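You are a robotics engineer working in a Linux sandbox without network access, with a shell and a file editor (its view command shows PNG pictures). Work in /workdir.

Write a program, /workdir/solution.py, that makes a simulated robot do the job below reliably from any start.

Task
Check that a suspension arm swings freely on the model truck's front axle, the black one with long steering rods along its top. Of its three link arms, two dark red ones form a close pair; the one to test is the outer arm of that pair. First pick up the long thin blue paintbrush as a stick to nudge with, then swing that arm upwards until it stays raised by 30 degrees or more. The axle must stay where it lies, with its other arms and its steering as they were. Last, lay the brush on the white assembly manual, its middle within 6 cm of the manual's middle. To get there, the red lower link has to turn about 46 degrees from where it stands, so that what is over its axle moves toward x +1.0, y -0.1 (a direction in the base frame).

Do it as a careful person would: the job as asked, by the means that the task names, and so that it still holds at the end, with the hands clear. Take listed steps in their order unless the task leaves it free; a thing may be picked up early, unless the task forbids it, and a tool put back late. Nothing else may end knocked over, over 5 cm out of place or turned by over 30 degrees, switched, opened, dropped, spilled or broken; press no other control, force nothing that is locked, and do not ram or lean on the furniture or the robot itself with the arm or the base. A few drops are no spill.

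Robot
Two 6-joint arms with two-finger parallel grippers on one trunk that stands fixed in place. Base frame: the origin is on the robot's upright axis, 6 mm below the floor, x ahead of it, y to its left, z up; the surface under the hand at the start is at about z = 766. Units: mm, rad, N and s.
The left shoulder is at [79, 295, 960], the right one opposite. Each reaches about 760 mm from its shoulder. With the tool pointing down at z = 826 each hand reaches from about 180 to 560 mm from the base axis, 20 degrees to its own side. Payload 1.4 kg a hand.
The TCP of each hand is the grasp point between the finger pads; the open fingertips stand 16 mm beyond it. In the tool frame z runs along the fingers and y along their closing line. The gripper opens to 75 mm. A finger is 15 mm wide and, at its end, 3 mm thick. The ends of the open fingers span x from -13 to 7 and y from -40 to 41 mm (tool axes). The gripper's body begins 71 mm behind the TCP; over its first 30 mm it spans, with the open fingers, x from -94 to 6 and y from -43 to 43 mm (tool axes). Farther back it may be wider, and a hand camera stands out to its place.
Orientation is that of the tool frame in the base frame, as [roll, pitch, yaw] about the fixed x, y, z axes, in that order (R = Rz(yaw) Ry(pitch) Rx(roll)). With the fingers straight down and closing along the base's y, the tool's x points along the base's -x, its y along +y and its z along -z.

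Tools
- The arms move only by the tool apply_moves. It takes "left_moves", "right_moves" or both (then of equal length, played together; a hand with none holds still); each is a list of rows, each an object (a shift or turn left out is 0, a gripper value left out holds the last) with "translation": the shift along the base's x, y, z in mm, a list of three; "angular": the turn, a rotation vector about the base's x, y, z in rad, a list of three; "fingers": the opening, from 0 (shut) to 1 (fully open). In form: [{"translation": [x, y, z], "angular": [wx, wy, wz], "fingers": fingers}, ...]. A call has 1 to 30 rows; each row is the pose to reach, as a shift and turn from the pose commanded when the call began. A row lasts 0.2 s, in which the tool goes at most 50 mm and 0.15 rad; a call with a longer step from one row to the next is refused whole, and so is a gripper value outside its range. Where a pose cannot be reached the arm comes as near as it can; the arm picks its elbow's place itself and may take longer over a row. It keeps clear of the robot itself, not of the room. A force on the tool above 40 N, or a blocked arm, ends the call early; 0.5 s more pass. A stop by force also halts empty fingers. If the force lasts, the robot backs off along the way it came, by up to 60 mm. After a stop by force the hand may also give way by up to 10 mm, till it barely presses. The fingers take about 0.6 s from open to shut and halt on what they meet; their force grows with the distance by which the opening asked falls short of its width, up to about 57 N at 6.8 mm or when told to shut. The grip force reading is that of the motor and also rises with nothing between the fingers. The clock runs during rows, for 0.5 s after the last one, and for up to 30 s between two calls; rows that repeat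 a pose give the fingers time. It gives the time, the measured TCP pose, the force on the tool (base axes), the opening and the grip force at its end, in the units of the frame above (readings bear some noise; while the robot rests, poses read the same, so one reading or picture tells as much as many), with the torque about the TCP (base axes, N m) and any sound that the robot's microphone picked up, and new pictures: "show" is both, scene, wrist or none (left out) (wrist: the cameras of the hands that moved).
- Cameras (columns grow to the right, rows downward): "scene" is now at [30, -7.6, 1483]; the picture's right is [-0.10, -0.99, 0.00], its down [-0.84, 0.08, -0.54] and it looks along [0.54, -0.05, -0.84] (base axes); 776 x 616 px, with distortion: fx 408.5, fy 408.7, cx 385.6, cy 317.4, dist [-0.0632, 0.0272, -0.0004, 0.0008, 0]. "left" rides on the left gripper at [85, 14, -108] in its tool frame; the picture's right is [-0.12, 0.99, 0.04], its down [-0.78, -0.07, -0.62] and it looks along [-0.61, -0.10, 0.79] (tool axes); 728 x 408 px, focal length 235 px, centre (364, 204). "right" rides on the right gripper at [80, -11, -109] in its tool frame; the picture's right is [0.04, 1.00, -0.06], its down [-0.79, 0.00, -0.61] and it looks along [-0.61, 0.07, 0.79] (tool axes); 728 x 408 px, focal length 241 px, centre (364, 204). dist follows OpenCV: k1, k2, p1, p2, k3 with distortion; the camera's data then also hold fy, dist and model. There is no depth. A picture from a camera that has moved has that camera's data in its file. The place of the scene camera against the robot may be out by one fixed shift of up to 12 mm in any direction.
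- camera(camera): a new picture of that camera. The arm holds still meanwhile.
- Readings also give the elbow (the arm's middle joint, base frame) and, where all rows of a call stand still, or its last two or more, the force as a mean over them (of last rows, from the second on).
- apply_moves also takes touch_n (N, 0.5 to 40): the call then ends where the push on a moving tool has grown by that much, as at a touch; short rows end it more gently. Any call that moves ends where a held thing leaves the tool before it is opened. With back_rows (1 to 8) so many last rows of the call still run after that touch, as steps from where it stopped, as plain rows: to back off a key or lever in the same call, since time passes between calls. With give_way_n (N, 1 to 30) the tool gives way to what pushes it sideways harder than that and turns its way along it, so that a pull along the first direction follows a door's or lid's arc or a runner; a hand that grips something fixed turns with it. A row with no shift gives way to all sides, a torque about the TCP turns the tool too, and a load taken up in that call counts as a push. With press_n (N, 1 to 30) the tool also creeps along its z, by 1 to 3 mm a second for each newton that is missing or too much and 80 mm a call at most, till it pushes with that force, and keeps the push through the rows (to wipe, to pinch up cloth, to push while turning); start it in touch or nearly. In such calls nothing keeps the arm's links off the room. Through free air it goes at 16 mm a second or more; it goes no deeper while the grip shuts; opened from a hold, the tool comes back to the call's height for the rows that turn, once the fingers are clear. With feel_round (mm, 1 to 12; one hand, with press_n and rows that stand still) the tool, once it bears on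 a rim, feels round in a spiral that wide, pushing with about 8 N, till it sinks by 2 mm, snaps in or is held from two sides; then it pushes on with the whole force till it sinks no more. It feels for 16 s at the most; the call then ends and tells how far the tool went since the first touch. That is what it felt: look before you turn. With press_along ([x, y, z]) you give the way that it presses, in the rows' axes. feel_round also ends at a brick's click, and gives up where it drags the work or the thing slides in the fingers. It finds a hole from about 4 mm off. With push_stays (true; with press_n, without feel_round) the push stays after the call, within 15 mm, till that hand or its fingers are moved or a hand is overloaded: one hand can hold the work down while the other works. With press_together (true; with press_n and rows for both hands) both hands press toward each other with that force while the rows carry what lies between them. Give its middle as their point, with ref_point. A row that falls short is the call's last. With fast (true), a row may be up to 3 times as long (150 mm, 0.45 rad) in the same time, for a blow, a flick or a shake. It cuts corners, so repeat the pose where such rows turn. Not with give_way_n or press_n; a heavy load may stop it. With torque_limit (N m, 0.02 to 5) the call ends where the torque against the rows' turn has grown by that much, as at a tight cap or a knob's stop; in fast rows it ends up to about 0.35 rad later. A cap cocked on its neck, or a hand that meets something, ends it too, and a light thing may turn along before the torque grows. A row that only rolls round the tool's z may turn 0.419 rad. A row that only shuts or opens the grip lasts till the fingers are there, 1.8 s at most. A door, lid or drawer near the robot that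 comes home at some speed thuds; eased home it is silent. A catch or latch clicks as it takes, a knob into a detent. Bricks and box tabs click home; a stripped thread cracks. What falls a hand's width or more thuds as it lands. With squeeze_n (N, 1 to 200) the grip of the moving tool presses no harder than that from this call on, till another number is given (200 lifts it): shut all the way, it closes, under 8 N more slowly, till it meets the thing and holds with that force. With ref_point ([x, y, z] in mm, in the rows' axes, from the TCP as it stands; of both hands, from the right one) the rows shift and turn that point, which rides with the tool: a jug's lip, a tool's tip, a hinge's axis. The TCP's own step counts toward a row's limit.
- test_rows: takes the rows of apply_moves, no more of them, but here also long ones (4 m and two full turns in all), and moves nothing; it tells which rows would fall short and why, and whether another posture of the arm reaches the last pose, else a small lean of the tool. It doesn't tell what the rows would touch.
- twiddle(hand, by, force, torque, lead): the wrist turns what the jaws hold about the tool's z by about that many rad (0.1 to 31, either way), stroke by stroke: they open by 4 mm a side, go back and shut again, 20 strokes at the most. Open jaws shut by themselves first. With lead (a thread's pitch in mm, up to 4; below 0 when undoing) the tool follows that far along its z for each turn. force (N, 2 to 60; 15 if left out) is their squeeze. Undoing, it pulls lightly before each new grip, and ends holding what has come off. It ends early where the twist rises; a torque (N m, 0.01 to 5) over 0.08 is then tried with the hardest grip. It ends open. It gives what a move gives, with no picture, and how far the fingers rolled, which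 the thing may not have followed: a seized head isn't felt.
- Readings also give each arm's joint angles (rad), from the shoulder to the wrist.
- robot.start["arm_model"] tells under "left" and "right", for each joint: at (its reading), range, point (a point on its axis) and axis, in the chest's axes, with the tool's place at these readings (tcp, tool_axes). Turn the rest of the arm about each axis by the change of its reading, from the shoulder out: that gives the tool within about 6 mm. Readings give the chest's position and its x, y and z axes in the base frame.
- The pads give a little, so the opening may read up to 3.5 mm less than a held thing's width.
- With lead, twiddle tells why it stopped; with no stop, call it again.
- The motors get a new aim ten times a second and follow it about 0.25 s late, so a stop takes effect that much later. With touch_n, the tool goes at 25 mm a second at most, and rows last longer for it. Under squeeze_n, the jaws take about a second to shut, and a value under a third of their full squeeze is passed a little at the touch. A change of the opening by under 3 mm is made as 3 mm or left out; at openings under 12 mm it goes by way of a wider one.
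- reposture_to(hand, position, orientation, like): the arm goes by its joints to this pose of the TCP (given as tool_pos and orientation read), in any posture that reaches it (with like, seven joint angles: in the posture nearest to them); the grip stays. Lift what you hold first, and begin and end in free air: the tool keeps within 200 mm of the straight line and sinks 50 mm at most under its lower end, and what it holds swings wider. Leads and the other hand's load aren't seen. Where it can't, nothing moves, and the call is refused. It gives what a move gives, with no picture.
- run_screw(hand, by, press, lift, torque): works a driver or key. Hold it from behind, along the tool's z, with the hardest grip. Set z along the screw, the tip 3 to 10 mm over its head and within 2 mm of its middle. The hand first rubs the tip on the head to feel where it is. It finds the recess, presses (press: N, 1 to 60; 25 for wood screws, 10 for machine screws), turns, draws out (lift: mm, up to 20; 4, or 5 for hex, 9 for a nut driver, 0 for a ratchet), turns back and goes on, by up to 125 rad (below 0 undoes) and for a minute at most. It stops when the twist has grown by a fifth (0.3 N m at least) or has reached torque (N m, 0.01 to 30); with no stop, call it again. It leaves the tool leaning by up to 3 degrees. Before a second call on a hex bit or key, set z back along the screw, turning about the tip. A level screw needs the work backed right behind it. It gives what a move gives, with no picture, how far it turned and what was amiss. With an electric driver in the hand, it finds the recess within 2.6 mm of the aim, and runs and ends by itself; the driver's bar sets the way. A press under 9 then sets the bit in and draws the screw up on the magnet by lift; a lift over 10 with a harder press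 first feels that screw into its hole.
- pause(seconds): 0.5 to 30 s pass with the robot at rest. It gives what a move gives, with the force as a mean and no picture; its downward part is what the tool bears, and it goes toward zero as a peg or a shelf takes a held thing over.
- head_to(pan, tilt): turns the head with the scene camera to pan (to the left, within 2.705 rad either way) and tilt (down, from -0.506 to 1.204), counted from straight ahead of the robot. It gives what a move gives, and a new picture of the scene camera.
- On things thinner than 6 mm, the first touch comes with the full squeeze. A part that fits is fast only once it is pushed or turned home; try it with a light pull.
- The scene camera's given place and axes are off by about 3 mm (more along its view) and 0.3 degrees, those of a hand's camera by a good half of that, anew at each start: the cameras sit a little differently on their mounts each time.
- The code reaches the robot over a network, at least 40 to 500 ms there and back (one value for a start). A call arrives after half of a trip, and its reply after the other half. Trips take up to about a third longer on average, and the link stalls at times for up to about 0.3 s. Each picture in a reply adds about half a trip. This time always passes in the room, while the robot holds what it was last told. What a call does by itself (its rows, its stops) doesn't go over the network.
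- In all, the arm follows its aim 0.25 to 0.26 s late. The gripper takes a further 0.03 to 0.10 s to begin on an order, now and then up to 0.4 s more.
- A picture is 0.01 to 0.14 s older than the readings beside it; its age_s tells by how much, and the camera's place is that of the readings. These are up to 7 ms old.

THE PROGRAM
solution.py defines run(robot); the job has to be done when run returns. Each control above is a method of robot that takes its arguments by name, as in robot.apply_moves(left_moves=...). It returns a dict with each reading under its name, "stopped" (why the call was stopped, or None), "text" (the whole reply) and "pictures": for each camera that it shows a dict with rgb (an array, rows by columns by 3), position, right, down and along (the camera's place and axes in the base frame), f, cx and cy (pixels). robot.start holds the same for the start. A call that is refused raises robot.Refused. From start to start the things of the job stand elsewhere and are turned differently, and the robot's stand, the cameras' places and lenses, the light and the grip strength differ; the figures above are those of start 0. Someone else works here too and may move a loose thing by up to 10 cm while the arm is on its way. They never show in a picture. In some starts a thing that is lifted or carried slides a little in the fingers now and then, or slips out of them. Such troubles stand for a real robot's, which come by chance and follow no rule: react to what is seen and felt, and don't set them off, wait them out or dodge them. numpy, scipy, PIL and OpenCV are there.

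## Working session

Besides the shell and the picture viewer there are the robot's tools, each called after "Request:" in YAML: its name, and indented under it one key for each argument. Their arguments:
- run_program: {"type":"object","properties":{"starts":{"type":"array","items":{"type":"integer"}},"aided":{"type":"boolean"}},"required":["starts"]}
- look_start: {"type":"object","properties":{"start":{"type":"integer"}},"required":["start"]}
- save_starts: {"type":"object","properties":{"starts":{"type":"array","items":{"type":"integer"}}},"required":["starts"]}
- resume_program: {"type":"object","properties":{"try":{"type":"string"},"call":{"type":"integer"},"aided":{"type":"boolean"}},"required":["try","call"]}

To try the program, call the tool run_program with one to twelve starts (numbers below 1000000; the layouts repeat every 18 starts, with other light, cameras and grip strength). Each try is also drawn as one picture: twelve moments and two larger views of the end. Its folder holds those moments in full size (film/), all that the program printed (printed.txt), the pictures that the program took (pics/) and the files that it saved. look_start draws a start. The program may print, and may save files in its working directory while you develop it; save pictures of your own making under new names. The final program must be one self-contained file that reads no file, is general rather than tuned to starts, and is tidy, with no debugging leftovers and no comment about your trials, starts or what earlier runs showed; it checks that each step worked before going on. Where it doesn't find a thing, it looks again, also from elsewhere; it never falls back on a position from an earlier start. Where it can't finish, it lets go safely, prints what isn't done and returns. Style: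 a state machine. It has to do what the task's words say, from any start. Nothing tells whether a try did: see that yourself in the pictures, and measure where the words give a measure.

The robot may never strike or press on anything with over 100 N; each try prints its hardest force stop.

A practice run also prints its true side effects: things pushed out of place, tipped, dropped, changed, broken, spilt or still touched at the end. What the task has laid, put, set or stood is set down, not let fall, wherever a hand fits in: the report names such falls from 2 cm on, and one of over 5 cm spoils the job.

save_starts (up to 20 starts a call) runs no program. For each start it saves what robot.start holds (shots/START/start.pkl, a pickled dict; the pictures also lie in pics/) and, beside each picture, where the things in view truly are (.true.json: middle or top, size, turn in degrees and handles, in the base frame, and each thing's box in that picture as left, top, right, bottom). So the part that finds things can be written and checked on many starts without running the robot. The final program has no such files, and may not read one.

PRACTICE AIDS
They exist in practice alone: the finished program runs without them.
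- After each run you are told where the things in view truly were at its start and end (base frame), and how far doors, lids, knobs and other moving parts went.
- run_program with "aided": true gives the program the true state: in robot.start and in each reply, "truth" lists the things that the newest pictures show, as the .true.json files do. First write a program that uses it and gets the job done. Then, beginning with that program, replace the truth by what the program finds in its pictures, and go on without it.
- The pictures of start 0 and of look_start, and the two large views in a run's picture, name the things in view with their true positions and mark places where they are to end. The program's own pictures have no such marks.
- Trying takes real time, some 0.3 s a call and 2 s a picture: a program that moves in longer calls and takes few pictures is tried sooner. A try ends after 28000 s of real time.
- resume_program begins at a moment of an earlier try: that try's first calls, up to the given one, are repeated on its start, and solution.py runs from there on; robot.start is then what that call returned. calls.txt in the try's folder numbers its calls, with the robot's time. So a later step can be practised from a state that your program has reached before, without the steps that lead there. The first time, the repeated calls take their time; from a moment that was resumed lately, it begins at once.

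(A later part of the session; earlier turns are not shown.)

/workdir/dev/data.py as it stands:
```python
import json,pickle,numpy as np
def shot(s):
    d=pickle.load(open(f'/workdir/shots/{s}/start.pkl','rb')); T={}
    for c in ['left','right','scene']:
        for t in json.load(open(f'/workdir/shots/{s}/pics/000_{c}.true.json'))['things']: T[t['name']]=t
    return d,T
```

```bash
cd /workdir && cat src/e_arm.py; cat src/z_debug.py
```

```text
# --------------------------------------------------------------------------- the arms

FULL_OPENING, PICK_OPENING = 75.0, 36.0
FINGERTIP = np.array([[7.0, 0.0, 16.0], [-13.0, 0.0, 16.0]])       # its corners in the tool frame
HAND_CORNERS = np.array([[x, side * y, z] for x, y, z in ((0, 18, 4), (0, 38, -54), (-90, 38, -62)) for side in (1, -1)])
CAMERA_CORNER = np.array([15.0, 0.0, -15.0])                       # from its lens
TABLE_GUESS = 764.0                                                # until the hand has touched the table
FRICTION_LAG = np.array([0.004, 0.013, 0.0, 0.010, 0.005, 0.004, 0.006])   # rad that a joint trails its aim


def in_steps(poses, length, angle):
    """The way from the first pose through the others, in steps of at most this length and angle."""
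    result = []
    for (position, axes), (goal, goal_axes) in zip(poses, poses[1:]):
        shift, spin = np.asarray(goal, float) - position, turn_vector(goal_axes @ axes.T)
        count = int(np.ceil(max(np.linalg.norm(shift) / length, np.linalg.norm(spin) / angle, 1.0)))
        result += [(position + shift * part, turn(spin * part) @ axes) for part in np.arange(1, count + 1) / count]
    return result


class Arm:
    """One arm. It aims each joint ahead by the lag that friction causes, and learns that lag as it moves."""

    def __init__(self, rig, name):
        self.rig, self.name = rig, name
        start = rig.reading
        model = start["arm_model"][name]
        chest = np.array(start["chest position"], float)
        self.home = np.array(model["at"], float)
        self.limits = np.array(model["range"], float)
        self.points = np.array(model["point"], float) + chest
        self.hinges = np.array(model["axis"], float)
        self.home_pose = np.array(model["tcp"], float) + chest, np.array(model["tool_axes"], float).T
        self.base = self.points[0]
        self.mount = Camera(start["pictures"][name]).in_frame(*self.pose)
        self.corners = np.vstack([HAND_CORNERS, self.mount.position + CAMERA_CORNER])
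        self.table_z = TABLE_GUESS
        self.forget_aim()

    def forget_aim(self):
        self.aim = self.pose
        self.lead = np.zeros(7)
        self.lag_up, self.lag_down = FRICTION_LAG.copy(), -FRICTION_LAG

    def read(self, what):
        return self.rig.reading[f"{self.name}_{what}"]

    @property
    def position(self):
        return np.array(self.read("tool_pos"), float)

    @property
    def axes(self):
        return Rotation.from_euler("xyz", self.read("orientation")).as_matrix()

    @property
    def pose(self):
        return self.position, self.axes

    @property
    def holding(self):
        """Whether the fingers stand as far apart as the brush is thick."""
        return 1.2 < self.read("grip_width") < 13

    def forward(self, joints):
        """The tool's position and axes at these joint angles, and their Jacobian."""
        rotation, shift, hinges, points = np.eye(3), np.zeros(3), [], []
        steps = turn(self.hinges * (joints - self.home)[:, None])
        for hinge, point, step in zip(self.hinges, self.points, steps):
            hinges.append(rotation @ hinge)
            points.append(rotation @ point + shift)
            shift = shift + rotation @ (point - step @ point)
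            rotation = rotation @ step
        position = rotation @ self.home_pose[0] + shift
        jacobian = np.hstack([np.cross(hinges, position - points), 200 * np.array(hinges)]).T
        return position, rotation @ self.home_pose[1], jacobian

    def inverse(self, position, axes, joints=None):
        """The joint angles that come nearest to a pose, and by how much they miss it."""
        if joints is None:
            bearing = np.radians(azimuth(position - self.base)) * np.sign(self.hinges[0, 2])
            joints = np.r_[bearing, self.home[1:6], 0.0]
        for _ in range(40):
            at, at_axes, jacobian = self.forward(joints)
            error = np.r_[position - at, 200 * turn_vector(axes @ at_axes.T)]
            if np.linalg.norm(error) < 0.03:
                break
            step = np.linalg.solve(jacobian.T @ jacobian + 50 * np.eye(7), jacobian.T @ error)
            joints = np.clip(joints + step * min(1.0, 0.5 / np.abs(step).max()), *self.limits.T)
        return joints, float(np.linalg.norm(error))

    def room(self, position, axes):
        """The least room (rad) that a joint has at a pose; below 0 out of reach."""
        joints, miss = self.inverse(position, axes)
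        free = np.minimum(joints - self.limits[:, 0], self.limits[:, 1] - joints)
        free[3] = min(free[3], (joints[3] - 0.45) / 2)         # the elbow is not to straighten
        return -1.0 if miss > 1.0 else np.delete(free, 2).min()

    def stand_gap(self, position, axes):
        """How much nearer to the stand the hand may come than it is at a pose."""
        x, _, z = (position + self.corners @ axes.T).T
        return x[z < STAND_TOP + STAND_MARGIN].min(initial=np.inf) - STAND_FRONT - STAND_MARGIN

    def plan(self, waypoints, speed):
        """The joints' aims that lead through the waypoints, and which way each joint turns last."""
        joints, _ = self.inverse(*self.pose, np.array(self.read("joint angles"), float))
        resting, lead, way, aims = joints, self.lead, np.zeros(7), []
        for pose in in_steps([self.pose, *waypoints], 0.2 * speed, 0.115):
            joints, miss = self.inverse(*pose, joints)
            if miss > 25:
                raise StepFailed(f"the way leads out of the {self.name} arm's reach")
            moving = np.abs(joints - resting) > 0.0015
            way = np.where(moving, np.sign(joints - resting), way)
            resting = np.where(moving, joints, resting)
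            lead = np.where(way > 0, self.lag_up, np.where(way < 0, self.lag_down, lead))
            aims.append(np.clip(resting + lead, *self.limits.T))
        return aims, way

    def rows(self, poses):
        """The poses as steps from the present aim."""
        return [{"translation": (position - self.aim[0]).tolist(),
                 "angular": turn_vector(axes @ self.aim[1].T).tolist()} for position, axes in poses]

    def send(self, rows, **options):
        reply = self.rig.call("apply_moves", **{f"{self.name}_moves": rows}, **options)
        if reply["stopped"] or "out of reach" in reply["text"]:
            self.forget_aim()
            raise StepFailed(f"the {self.name} arm was stopped: {reply['stopped'] or 'out of reach'}")

    def move(self, *waypoints, speed=180.0, touching=False):
        """Go through the waypoints (position, axes). `touching` says that something may hold the tool back."""
        aims, way = self.plan(waypoints, speed)
        poses = in_steps([self.aim] + [self.forward(joints)[:2] for joints in aims + aims[-1:]], 48.0, 0.145)
        for first in range(0, len(poses), 30):
            part = poses[first:first + 30]
            self.send(self.rows(part))
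            self.aim = part[-1]
        self.lead = np.clip(aims[-1] - self.inverse(*self.pose, aims[-1])[0], -0.03, 0.03)
        if touching:
            self.lead = np.clip(self.lead, self.lag_down, self.lag_up)
        elif np.linalg.norm(self.position - waypoints[-1][0]) > 25:
            raise StepFailed(f"the {self.name} arm does not get where it should")
        else:
            self.lag_up = np.where(way > 0, 0.3 * self.lag_up + 0.7 * self.lead, self.lag_up)
            self.lag_down = np.where(way < 0, 0.3 * self.lag_down + 0.7 * self.lead, self.lag_down)

    def rise(self, by, **options):
        """Move up, and a little away from the stand where the hand is close to it."""
        away = np.clip(8 - self.stand_gap(*self.pose), 0, max(by, 0) / 3)
        self.move((self.position + [away, 0, by], self.axes), **options)

    def grip(self, opening, squeeze=200.0):
        """Move only the fingers, and wait for them."""
        self.send([{"fingers": opening / FULL_OPENING}] * 4, squeeze_n=squeeze)

    def joint_way(self, start, goal):
        """Poses from one pose to another as the joints turn evenly, so that none runs into its limit."""
        first, last = self.inverse(*start)[0], self.inverse(*goal)[0]
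        count = int(np.abs(last - first).max() / 0.33) + 2
        return [self.forward(joints)[:2] for joints in np.linspace(first, last, count)]

    def travel(self, pose):
        """Go to a pose at a height that clears the stand and the things on the table."""
        clear = max(self.table_z + 130, STAND_TOP + 40)
        high = [(at_height(at, max(at[2], clear)), axes) for at, axes in (self.pose, pose)]
        self.move(*self.joint_way(*high), pose)

    def touch_down(self, position, axes):
        """Lower the hand past a pose till the fingertips bear on what is below, and tell its height."""
        for depth in range(12, 61, 12):
            self.move((position - depth * UP, axes), speed=40, touching=True)
            if self.position[2] > position[2] - depth + 7:
                return self.position[2] + (FINGERTIP @ self.axes[2]).min()
        raise StepFailed("the fingers do not meet the table")

    def look(self):
        return Camera(self.rig.call("camera", camera=self.name)["pictures"][self.name])


class Rig:
    """The robot with its latest readings."""

    def __init__(self, robot):
        self.robot = robot
        self.reading = robot.start
        self.left, self.right = Arm(self, "left"), Arm(self, "right")

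    def call(self, control, **arguments):
        try:
            reply = getattr(self.robot, control)(**arguments)
        except self.robot.Refused as refusal:
            raise StepFailed(f"{control} was refused: {refusal}") from refusal
        if "left_tool_pos" in reply:
            self.reading = reply
        return reply

    def look(self, pan=0.0, tilt=1.0):
        return Camera(self.call("head_to", pan=pan, tilt=tilt)["pictures"]["scene"])


# ---- development hooks
import pickle as _pk
np.set_printoptions(precision=1,suppress=True,linewidth=200)
_LOG=[]; TRUTH={}; _OUT=open('out.txt','w')
def print(*a): _OUT.write(' '.join(str(x) for x in a)+'\n'); _OUT.flush()
def _note(control,args,rep):
    _LOG.append((control,args,rep))
    for t in rep.get('truth') or []: TRUTH[t['name']]=t
_call=Rig.call; _init=Rig.__init__; _move=Arm.move
def _c(s,control,**a):
    r=_call(s,control,**a); _note(control,a,r)
    if r.get('pictures'): print('   #%d pic'%(len(_LOG)-1),*r['pictures'])
    return r
def _i(s,robot): _note('start',{},robot.start); _init(s,robot)
def _tr():
    B=TRUTH.get('grease brush'); L=TRUTH.get('red lower link')
    return '' if not B else 'B %s yaw %s z %s L %s %s %s'%(B['centre'],B['yaw'],B['foot_top_z'],L['now'],L['pivot'],L['axis'][0])
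def _m(s,*w,**k):
    try: _move(s,*w,**k)
    finally: print('   #%d'%(len(_LOG)-1),s.name[0],'t',s.rig.reading['t'],'at',s.position,'err',s.position-w[-1][0],np.degrees(turn_vector(s.axes@w[-1][1].T)),'F',s.read('contact_force'),'w',s.read('grip_width'),s.read('grip_force'),_tr())
Rig.call=_c; Rig.__init__=_i; Arm.move=_m
_run=run
def run(robot):
    try: _run(robot)
    finally: _pk.dump(_LOG,open('log.pkl','wb'))
def _truetip():
    B=TRUTH.get('grease brush'); K=TRUTH.get('red lower link')
    if not B: return ''
    true=Axle(np.array(K['pivot'])-HINGE,turn(-UP*np.arcsin(K['axis'][0])))
    sl=np.arcsin((B['foot_top_z'][1]-B['foot_top_z'][0]-3)/225)
    return 'TRUE tip %s slope %.0f raised %.1f'%(true.local(B['centre']-112.5*(heading(B['yaw'])*np.cos(sl)+UP*np.sin(sl))),np.degrees(sl),K['now']+.8)
def _wrap(name):
    f=getattr(Nudge,name)
    def g(s,*a,**k):
        try: return f(s,*a,**k)
        finally: print(name,'tip',s.point,'slope %.0f raised %.1f out %.1f'%(s.slope,s.raised,s.stick_out),_truetip())
    setattr(Nudge,name,g)
if 'Nudge' in globals(): _wrap('observe'); _wrap('survey')

def _state(name):
    f=getattr(Job,name)
    @functools.wraps(f)
    def g(s,*a,**k):
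        G=s.grasp
        print('STATE',name,*([G.arm.name,'d%.0f'%G.distance,G.faces_point,'lean %.0f'%G.lean,G.bank,'stick' if s.places is None else '','brush',s.brush.middle,'%.0f'%azimuth(s.brush.along)] if name=='pick_up' else []))
        return f(s,*a,**k)
    setattr(Job,name,g)
for _n in 'look_round pick_up raise_link put_down check_link recover give_up'.split(): _state(_n)
```

```bash
cd /workdir && cat src/c_axle.py; cat src/b_brush.py
```

```text
# --------------------------------------------------------------------------- seeing the axle
# The axle's frame: origin on the table under the tested link's hinge, x from the link's free end
# toward the axle tube, y along the hinge away from the other links, z up.

HINGE = np.array([0.0, 0.0, 7.0])
LINK_RANGE = -4.0, 54.0                                             # degrees, from the table to its stop
OUTER_RED = np.array([[-15.5, 0.8, 7.4], [-59.5, 2.9, 8.5]])        # the red part of the tested link, lying down
INNER_RED = np.array([[-17.0, -27.9, 25.1], [-51.5, -22.1, 16.8]])
BLACK_LINK = np.array([[-14.0, -73.0, 9.5], [-68.0, -49.3, 19.0]])
AXLE_TUBE = np.array([[16.5, 50.0, 17.0], [16.5, -129.0, 17.0]])
STEERING_RODS = np.array([[23.0, 40.0, 46.0], [23.0, -119.0, 46.0]])
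BRASS_COVER = np.array([24.0, -40.0, 29.0])


@dataclass
class Axle:
    """Where the axle's frame lies, and by how many degrees the tested link is raised."""
    origin: np.ndarray
    axes: np.ndarray
    raised: float = 0.0

    def world(self, points):
        return self.origin + np.asarray(points, float) @ self.axes.T

    def local(self, points):
        return (np.asarray(points, float) - self.origin) @ self.axes


def swung(points, degrees):
    """Points of the tested link once it is raised by that much."""
    return HINGE + (np.asarray(points, float) - HINGE) @ turn([0, np.radians(degrees), 0]).T


def redness(rgb):
    red, green, blue = np.moveaxis(rgb, -1, 0)
    return np.maximum(red - 1.25 * green - 0.5 * np.abs(green - blue), 0.0)


def match_axle(camera, covers, yaws):
    """Of the axles with their brass cover at these places and so turned, the one that fits the picture best."""
    smooth = cv2.GaussianBlur(camera.rgb, (0, 0), 0.7)
    grey = smooth.mean(axis=2)
    layers = np.dstack([grey, np.minimum(3 * redness(smooth) / (grey + 15), 1.0)])
    rods = [(OUTER_RED, 8), (INNER_RED, 8), (BLACK_LINK, 8), (STEERING_RODS, 11), (AXLE_TUBE, 14)]
    lines = []
    for rod, clear in rods:
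        side = unit(np.cross(rod[1] - rod[0], UP)) * clear
        lines += [np.linspace(*rod, 8) + offset for offset in (0, side, -side)]
    best, best_score = None, -np.inf
    for yaw in yaws:
        axes = turn(UP * np.radians(yaw))
        points = covers[:, None] + (np.concatenate(lines) - BRASS_COVER) @ axes.T
        shape = (len(covers), len(rods), 3, 8)
        grey, red = np.moveaxis(camera.sample(points, layers).reshape(*shape, 2), -1, 0)
        in_view = camera.sees(points).reshape(shape)[:, :, 0]
        contrast = (grey[:, :, 1:] - grey[:, :, :1]) / (grey[:, :, 1:] + grey[:, :, :1] + 30)
        dark = (contrast.mean(axis=2) + contrast.min(axis=2)) / 2
        tint = red[:, :2, 0] - red[:, :2, 1:].max(axis=2)
        score = (dark * in_view).mean(axis=2).sum(axis=1) + 0.5 * (tint * in_view[:, :2]).mean(axis=2).sum(axis=1)
        if score.max() > best_score:
            best_score = float(score.max())
            best = Axle(covers[score.argmax()] - axes @ BRASS_COVER, axes)
    return best, best_score


def around(point, reach, step):
    """A level square of points about a point."""
    steps = np.arange(-reach, reach + 0.1, step)
    return grid(point, heading(0), steps, heading(90), steps).reshape(-1, 3)


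def search_axle(camera, guess, reach):
    """The best match within `reach` of a guess, and its score."""
    for span, step, yaws in ((reach, 3.0, np.arange(-12, 13, 3)), (3.0, 1.0, np.arange(-3, 4))):
        guess, score = match_axle(camera, around(guess.world(BRASS_COVER), span, step),
                                  azimuth(guess.axes[:, 0]) + yaws)
    return guess, score


def find_axle(camera, table_z, x_range, y_range):
    """The axle with steering rods and red links, among all things with a brass cover; None if there is none."""
    points = level_grid(x_range, y_range, table_z + BRASS_COVER[2], 2.0)
    red, green, blue = np.moveaxis(cv2.GaussianBlur(camera.sample(points), (0, 0), 1.0), -1, 0)
    brass = (np.minimum(red, green) > 1.25 * blue + 10) & (green > 0.62 * red) & (red > 0.95 * green)
    best, best_score = None, 1.0
    for blob in blobs(brass, 12):
        if len(blob[0]) < 500:
            rough, _ = match_axle(camera, around(points[blob].mean(axis=0), 9, 3), np.arange(0, 360, 3))
            axle, score = search_axle(camera, rough, 3.0)
            if score > best_score:
                best, best_score = axle, score
    return best


def align_reds(camera, guess, reach, swing):
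    """The guess shifted across the view (mm) and with its link swung (degrees), so that both red links lie on red."""
    red = redness(cv2.GaussianBlur(camera.rgb, (0, 0), 1.2))
    red = cv2.GaussianBlur(red / (red + 8), (0, 0), 1.5)
    steps = np.arange(-reach, reach + 0.1)
    shifts = grid(np.zeros(3), camera.axes[:, 0], steps, camera.axes[:, 1], steps).reshape(-1, 3)
    best, best_score = guess, -np.inf
    for raised in np.unique(np.clip(guess.raised + np.arange(-swing, swing + 1, 2), *LINK_RANGE)):
        rods = np.vstack([np.linspace(*swung(OUTER_RED, raised), 20), np.linspace(*INNER_RED, 16)])
        points = shifts[:, None] + guess.world(rods)
        score = (camera.sample(points, red) * camera.sees(points)).sum(axis=1)
        score -= 0.1 * np.linalg.norm(shifts, axis=1) + 0.01 * abs(raised - guess.raised)
        if score.max() > best_score:
            best, best_score = Axle(guess.origin + shifts[score.argmax()], guess.axes, raised), score.max()
    return best


def distance_to(pixels, first, last):
    """How far pixels are from the line between two others."""
    part = np.clip((pixels - first) @ (last - first) / np.sum((last - first) ** 2), 0, 1)
    return np.linalg.norm(pixels - first - part[..., None] * (last - first), axis=-1)


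def red_ends(camera, rod, other):
    """The pixels at the two ends of the red link that is near `rod` rather than `other`, and which are true ends."""
    first, last = camera.project(rod)
    scale = np.linalg.norm(camera.project(rod.mean(axis=0) + camera.axes[:, 0]) - camera.project(rod.mean(axis=0)))
    length = np.linalg.norm(last - first)
    if not (0.4 < scale < 5 and 12 < length < 300):
        return None
    along = (last - first) / length
    side = np.array([-along[1], along[0]])
    steps, across = np.arange(-16 * scale, length + 16 * scale, 0.5), np.arange(-10 * scale, 10 * scale, 0.5)
    pixels = grid(first, along, steps, side, across).astype(np.float32)
    rgb = cv2.remap(camera.rgb, pixels[..., 0], pixels[..., 1], cv2.INTER_LINEAR)
    red = redness(cv2.GaussianBlur(rgb, (0, 0), 1.2))
    red *= distance_to(pixels, first, last) < distance_to(pixels, *camera.project(other))
    level = np.percentile(red.max(axis=1), 75)
    patches = list(blobs(red > max(0.3 * level, 4.0), 60)) if level > 6 else []
    if not patches:
        return None
    rows, columns = max(patches, key=lambda patch: red[patch].sum())
    line = np.polyfit(steps[rows], across[columns], 1, w=np.sqrt(red[rows, columns]))
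    on_rod = np.abs(across - np.polyval(line, steps)[:, None]) < 2.5 * scale
    profile = (red * on_rod).sum(axis=1)
    run = longest_run(profile > 0.5 * np.median(profile[np.unique(rows)]), gap=int(20 * scale))
    if run is None or steps[run[1]] - steps[run[0]] < 0.4 * length:
        return None
    blue = (blueness(rgb) / (rgb[..., 2] + 20) * on_rod).max(axis=1)
    ends, whole = [], []
    for index, outward in zip(run, (-0.25, 0.25)):
        step = steps[index] + outward
        end = first + along * step + side * np.polyval(line, step)
        inside = np.all(end > 3 * scale) and np.all(end < np.array(camera.rgb.shape[1::-1]) - 3 * scale)
        behind_brush = blue[max(index - 6, 0):index + 7].max() > 0.2
        ends.append(end)
        whole.append(inside and not behind_brush and 2 < index < len(steps) - 3)
    return np.array(ends), np.array(whole)


def fit_axle(camera, guess, shift_doubt, turn_doubt, swing_doubt, need_both=False):
    """Fit the axle to the red links in a close picture. The doubts (mm, degrees) weigh the guess."""
    aligned = align_reds(camera, guess, min(4 * shift_doubt, 16), round(1.5 * swing_doubt))
    rods = aligned.world(swung(OUTER_RED, aligned.raised)), aligned.world(INNER_RED)
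    outer = red_ends(camera, *rods)
    inner = red_ends(camera, *rods[::-1]) if camera.sees(rods[1], 10).all() else None
    if outer is None or (need_both and inner is None):
        return None
    pivot = OUTER_RED.mean(axis=0)
    doubts = np.r_[[shift_doubt] * 3, turn_doubt, turn_doubt, 2 * turn_doubt, swing_doubt]

    def changed(change):
        axes = guess.axes @ turn(np.radians(change[3:6]))
        return Axle(guess.world(pivot) + change[:3] - axes @ pivot, axes, guess.raised + change[6])

    def misses(change):
        axle, result = changed(change), []
        for seen, rod in ((outer, swung(OUTER_RED, axle.raised)), (inner, INNER_RED)):
            if seen is not None:
                ends, whole = seen
                expected = camera.project(axle.world(rod))
                along = unit(expected[1] - expected[0])
                result += [(expected - ends) @ along * whole, (expected - ends) @ [-along[1], along[0]]]
        return np.concatenate(result)

    fit = least_squares(lambda change: np.r_[misses(change) / 0.5, change / doubts], np.zeros(7))
    seen = changed(fit.x)
    return seen if fit.cost < 25 and LINK_RANGE[0] - 3 < seen.raised < LINK_RANGE[1] + 5 else None


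def measure_axle(camera, guess):
    """The axle and its link's angle in a close picture of both red links, or None."""
    rough, score = search_axle(camera, guess, 45)
    if score < 1.0:
        return None
    tries = [(guess.raised, 12.0 if guess.raised else 1.0)] + [(angle, 12.0) for angle in (10, 28, 46)]
    for raised, doubt in tries:
        seen = fit_axle(camera, replace(rough, raised=raised), 12.0, 3.0, doubt, need_both=True)
        if seen is not None:
            return seen
    return None


# --------------------------------------------------------------------------- seeing the brush

BRUSH_LENGTH = 225.0
HANDLE_LENGTH = 162.0          # the blue part, from its point to the ferrule
BRUSH_RADIUS = 4.7


@dataclass
class Brush:
    """A lying brush: the point of its handle and the way from there to the bristles."""
    point: np.ndarray
    along: np.ndarray

    @classmethod
    def centred(cls, middle, pointing):
        """The brush with its middle at a place and its point toward a direction (degrees)."""
        return cls(at_height(middle, 0) + heading(pointing) * BRUSH_LENGTH / 2, -heading(pointing))

    def at(self, distance):
        return self.point + self.along * distance

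    @property
    def middle(self):
        return self.at(BRUSH_LENGTH / 2)


def blueness(rgb):
    return np.maximum(rgb[..., 2] - 0.8 * rgb[..., 0] - 0.4 * rgb[..., 1], 0.0)


def brownness(rgb):
    return rgb[..., 0] - 1.05 * rgb[..., 2]


def trace_brush(camera, middle, along, expected):
    """Follow a blue streak to its ends. Gives the brush and a score, or None if the streak is no brush."""
    steps, across = np.arange(-230.0, 230.0), np.arange(-14.0, 14.1, 0.5)
    core = np.abs(across) < 7
    for _ in range(2):
        side = np.cross(UP, along)
        points = grid(middle, along, steps, side, across)
        rgb = camera.sample(points)
        in_view = camera.sees(points[:, len(across) // 2])
        blue, brown = [(np.maximum(v - np.percentile(v, 30, axis=1, keepdims=True), 0) * in_view[:, None])[:, core]
                       for v in (blueness(rgb), brownness(rgb))]
        peak = blue.max(axis=1)
        level = np.sort(peak)[-30]
        run = longest_run(peak > max(0.3 * level, 5.0), gap=12)
        if run is None or not 45 < run[1] - run[0] < 1.3 * HANDLE_LENGTH:
            return None
        body = slice(run[0], run[1] + 1)
        weight = np.maximum(blue[body] - 0.15 * level, 0) + 1e-6
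        mass = weight.sum(axis=1)
        slope, offset = np.polyfit(steps[body], weight @ across[core] / mass, 1, w=np.sqrt(mass))
        middle, along = middle + side * offset, unit(along + side * slope)

    tuft = ndimage.uniform_filter1d(brown.max(axis=1), 15)
    before = tuft[(steps < steps[run[0]] - 30) & (steps > steps[run[0]] - 75)].max(initial=0)
    after = tuft[(steps > steps[run[1]] + 30) & (steps < steps[run[1]] + 75)].max(initial=0)
    first, second = [half.mean() for half in np.array_split(mass, 2)]
    vote = (min(after, level) - min(before, level)) / level + 2 * (second - first) / (second + first)
    ends = middle + np.outer(steps[list(run)], along)
    tufted = max(before, after) > 0.4 * level
    if expected is not None:
        if flat_distance(ends.mean(axis=0), expected.middle) > 170 or abs(along @ expected.along) < 0.6:
            return None
        vote = along @ expected.along
    elif not tufted and ends[:, 0].min() > STAND_FRONT + 100:
        return None
    sign = 1 if vote > 0 else -1

    # The robot's own parts hide things from the picture's lower edge up, so the upper end is the one to trust.
    point, ferrule = run[::sign]
    starts = {point: steps[point], ferrule: steps[ferrule] - sign * HANDLE_LENGTH}
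    upper, lower = np.array(run)[np.argsort(camera.project(ends)[:, 1])]
    if tufted and expected is None:
        start = starts[ferrule]
    elif in_view[max(upper - 3, 0):upper + 4].all():
        start = starts[upper]
    elif expected is not None:
        start = np.clip((expected.point - middle) @ along, *sorted(starts.values()))
    else:
        start = starts[lower]
    colour = level + max(before, after)
    if colour < 18:
        return None
    return Brush(middle + along * start, along * sign), colour * min(run[1] - run[0], HANDLE_LENGTH)


def find_brush(camera, z, x_range, y_range, expected=None):
    """The brush as it lies with its axis at height z inside the given ranges, or None."""
    points = level_grid(x_range, y_range, z, 1.5)
    blue = ridges(cv2.GaussianBlur(blueness(camera.sample(points)), (0, 0), 0.8), 13) * camera.sees(points)
    best, best_score = None, 0.0
    for threshold in (9, 20):
        for blob in blobs(blue > threshold, 50):
            middle, along, length, breadth = main_axis(points[blob], blue[blob])
            if 45 < length < 1.3 * HANDLE_LENGTH and breadth < 14:
                traced = trace_brush(camera, middle, along, expected)
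                if traced and traced[1] > best_score:
                    best, best_score = traced
    return best


GRIP_POINT = np.array([-9.0, 0.0, 10.5])       # where the pads hold a brush taken off the table (tool frame)


def held_point(camera, slant):
    """The pixel of the handle's point, which should leave the fingers toward x, slanting toward z.

    The camera is told in the tool frame. None if no thin blue end sticks out there.
    """
    along = slanting(slant)
    steps, across = np.arange(22.0, 125.0, 0.25), np.arange(-14.0, 14.1, 0.25)
    points = grid(GRIP_POINT, along, steps, np.array([0.0, 1.0, 0.0]), across)
    rgb = cv2.GaussianBlur(camera.sample(points), (0, 0), 2.0)
    blue = np.log((rgb[..., 2] + 25) / (rgb[..., 0] + 25))
    blue = (blue - np.maximum(np.median(blue, axis=1, keepdims=True), np.median(blue))) * camera.sees(points)
    level = np.median(blue[:100].max(axis=1))
    shown = blue.max(axis=1) > max(0.25 * level, 0.1)
    run = longest_run(shown, gap=48)
    if level < 0.15 or run is None or steps[run[0]] > 40 or steps[run[1]] < 38:
        return None
    body = slice(run[0], run[1] + 1)
    end = blue[body][shown[body]][-40:]
    if np.median((end > 0.5 * end.max(axis=1, keepdims=True)).sum(axis=1)) * 0.25 > 6.0:
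        return None
    weight = np.maximum(blue[body] - 0.2 * level, 0) + 1e-6
    mass = weight.sum(axis=1)
    line = np.polyfit(steps[body], weight @ across / mass, 1, w=np.sqrt(mass))
    return camera.project(GRIP_POINT + along * steps[run[1]] + [0.0, np.polyval(line, steps[run[1]]), 0.0])
```

```bash
cd /workdir && cat src/d_manual.py; cat dev/t_plan.py; cat dev/sum.py; cat dev/mk.sh; cat dev/ed.py; ls; ls dev
```

```text
# --------------------------------------------------------------------------- seeing the manual

MANUAL_SIZE = np.array([279.0, 216.0])


@dataclass
class Manual:
    """The middle of the manual and the direction (degrees) of its long sides."""
    middle: np.ndarray
    direction: float


def find_manual(camera, z, x_range, y_range):
    """The white rectangle of the manual's size with print on it, or None."""
    grey = cv2.GaussianBlur(camera.rgb.mean(axis=2), (0, 0), 0.6)
    paper = cv2.morphologyEx(grey, cv2.MORPH_CLOSE, np.ones((5, 5), np.uint8))
    zone = level_grid(x_range, y_range, z, 10.0)
    dark = (paper < 0.55 * np.percentile(camera.sample(zone, paper), 85)).astype(np.float32)
    ink = np.clip((1 - grey / (paper + 1) - 0.03) / 0.04, 0, 1) * (1 - cv2.dilate(dark, np.ones((7, 7), np.uint8)))
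    layers = cv2.GaussianBlur(np.dstack([np.log(grey + 20), 2 * ink - 6 * dark]), (0, 0), 0.6)

    step, centre = 3.0, zone.mean(axis=(0, 1))
    radius = flat_distance(centre, zone[0, 0]) + MANUAL_SIZE[0] / 2
    steps = np.arange(-radius, radius, step)
    size = np.round(MANUAL_SIZE / step).astype(int)
    best, best_score = None, 0.7
    for direction in range(0, 180, 2):
        points = grid(centre, heading(direction), steps, heading(direction + 90), steps)
        light, page = np.moveaxis(camera.sample(points, layers), -1, 0)
        score = ndimage.uniform_filter(page, size - 4)
        for axis in (0, 1):
            rise = np.clip(np.gradient(light, axis=axis) / 0.02, -1, 1)
            rise = ndimage.uniform_filter1d(rise, size[1 - axis] - 4, axis=1 - axis)
            for side in (1, -1):
                edge = ndimage.maximum_filter1d(side * rise, 5, axis=axis)
                score += np.roll(edge, side * (size[axis] // 2), axis=axis) / 4
        if score.max() > best_score:
            best, best_score = Manual(points.reshape(-1, 3)[score.argmax()], direction), score.max()
    return best

import sys,time; sys.path.insert(0,'dev')
from data import *
for f in ('a_base','b_brush','c_axle','d_manual','e_arm','f_nudge','g_job'): exec(open(f'src/{f}.py').read())
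class R: pass
def G(g): return '%s d%d %d l%d b%d'%(g.arm.name[0],g.distance,g.faces_point,g.lean,g.bank)
def P(J):
    g,p=J.grasp.first_place(J.places); J.brush=p; return '%s ->b%d (%d,%d) %d'%(G(J.grasp),g.bank,*p.middle[:2],azimuth(-p.along)%360)
for s in range(18):
    d,T=shot(s); r=R(); r.start=d; J=Job(r); B=T['grease brush']; K=T['red lower link']; M=T['assembly manual']
    J.scene=Camera(d['pictures']['scene']); J.axle=Axle(np.array(K['pivot'])-HINGE,turn(-UP*np.arcsin(K['axis'][0])))
    J.crowding=lambda d:0
    b=find_brush(J.scene,768,*BRUSH_ZONE)
    out=['-' if b is None else '%.0f/%.0f'%(flat_distance(b.middle,B['centre']),(azimuth(b.along)-B['yaw']+180)%360-180)]
    J.brush=Brush.centred(B['centre'],B['yaw']+180); t=time.time()
    J.choose_grasp()
    if J.places: out.append(P(J)); J.choose_grasp()
    out.append(G(J.grasp))
    n=Nudge.__new__(Nudge); n.picture=lambda:0; n.measure_point=lambda c:0; n.__init__(J.left,J.axle,J.grasp.lean); n.stick_out=J.grasp.distance
    ok=[a for a in range(240,276,5) if n.face(a,31)]; out.append('ways %s'%(ok and (ok[0],ok[-1]),))
    J.grasp=replace(J.grasp,lean=7); J.places=places_between_hands(); out.append(P(J).split('>')[1])
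    J.manual=Manual(np.array(M['centre']),M['yaw']+90); J.raised=48; J.choose_grasp(); out.append(P(J)+' off %d'%flat_distance(J.brush.middle,M['centre']))
    print(s,*out,'%.1fs'%(time.time()-t),sep=' | ')
import sys,glob,re
for d in sorted(glob.glob(f'/workdir/runs/{sys.argv[1]}*'),key=lambda d:int(d.split('start')[1])):
    L=open(d+'/out.txt').read().split('\n'); print('==',d[14:])
    for l in L:
        if l.startswith('STATE pick'): print('  ',l[6:])
        elif l.startswith(('observe','survey')):
            if len(sys.argv)>2: print('     ',re.sub(' +',' ',l))
        elif l and not l.startswith(('   #','STATE')): print('  !',l[:170])
cd /workdir; cat src/a_base.py src/b_brush.py $(ls src/c_*.py src/d_*.py 2>/dev/null) src/e_arm.py "$@" src/z_debug.py > solution.py
def sub(p,*pairs):
    p='/workdir/src/'+p; s=open(p).read()
    for a,b in pairs:
        assert s.count(a)==1,(p,a,s.count(a)); s=s.replace(a,b)
    open(p,'w').write(s)
def between(p,a,b,new):
    p='/workdir/src/'+p; s=open(p).read(); i=s.index(a); j=s.index(b,i) if b else len(s)
    open(p,'w').write(s[:i]+new+s[j:])
dev
pics
runs
shots
solution.py
src
start0
summ.py
an1.py
cases.py
data.py
ed.py
exp1.py
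exp2.py
exp3.py
exp4.py
exp5.py
kin.py
lib0.py
mk.sh
mont.py
rect.py
replay.py
seg.py
slant.py
sum.py
t_axle.py
t_brush.py
t_brush2.py
t_cases.py
t_fit.py
t_keep.py
t_manual.py
t_plan.py
```

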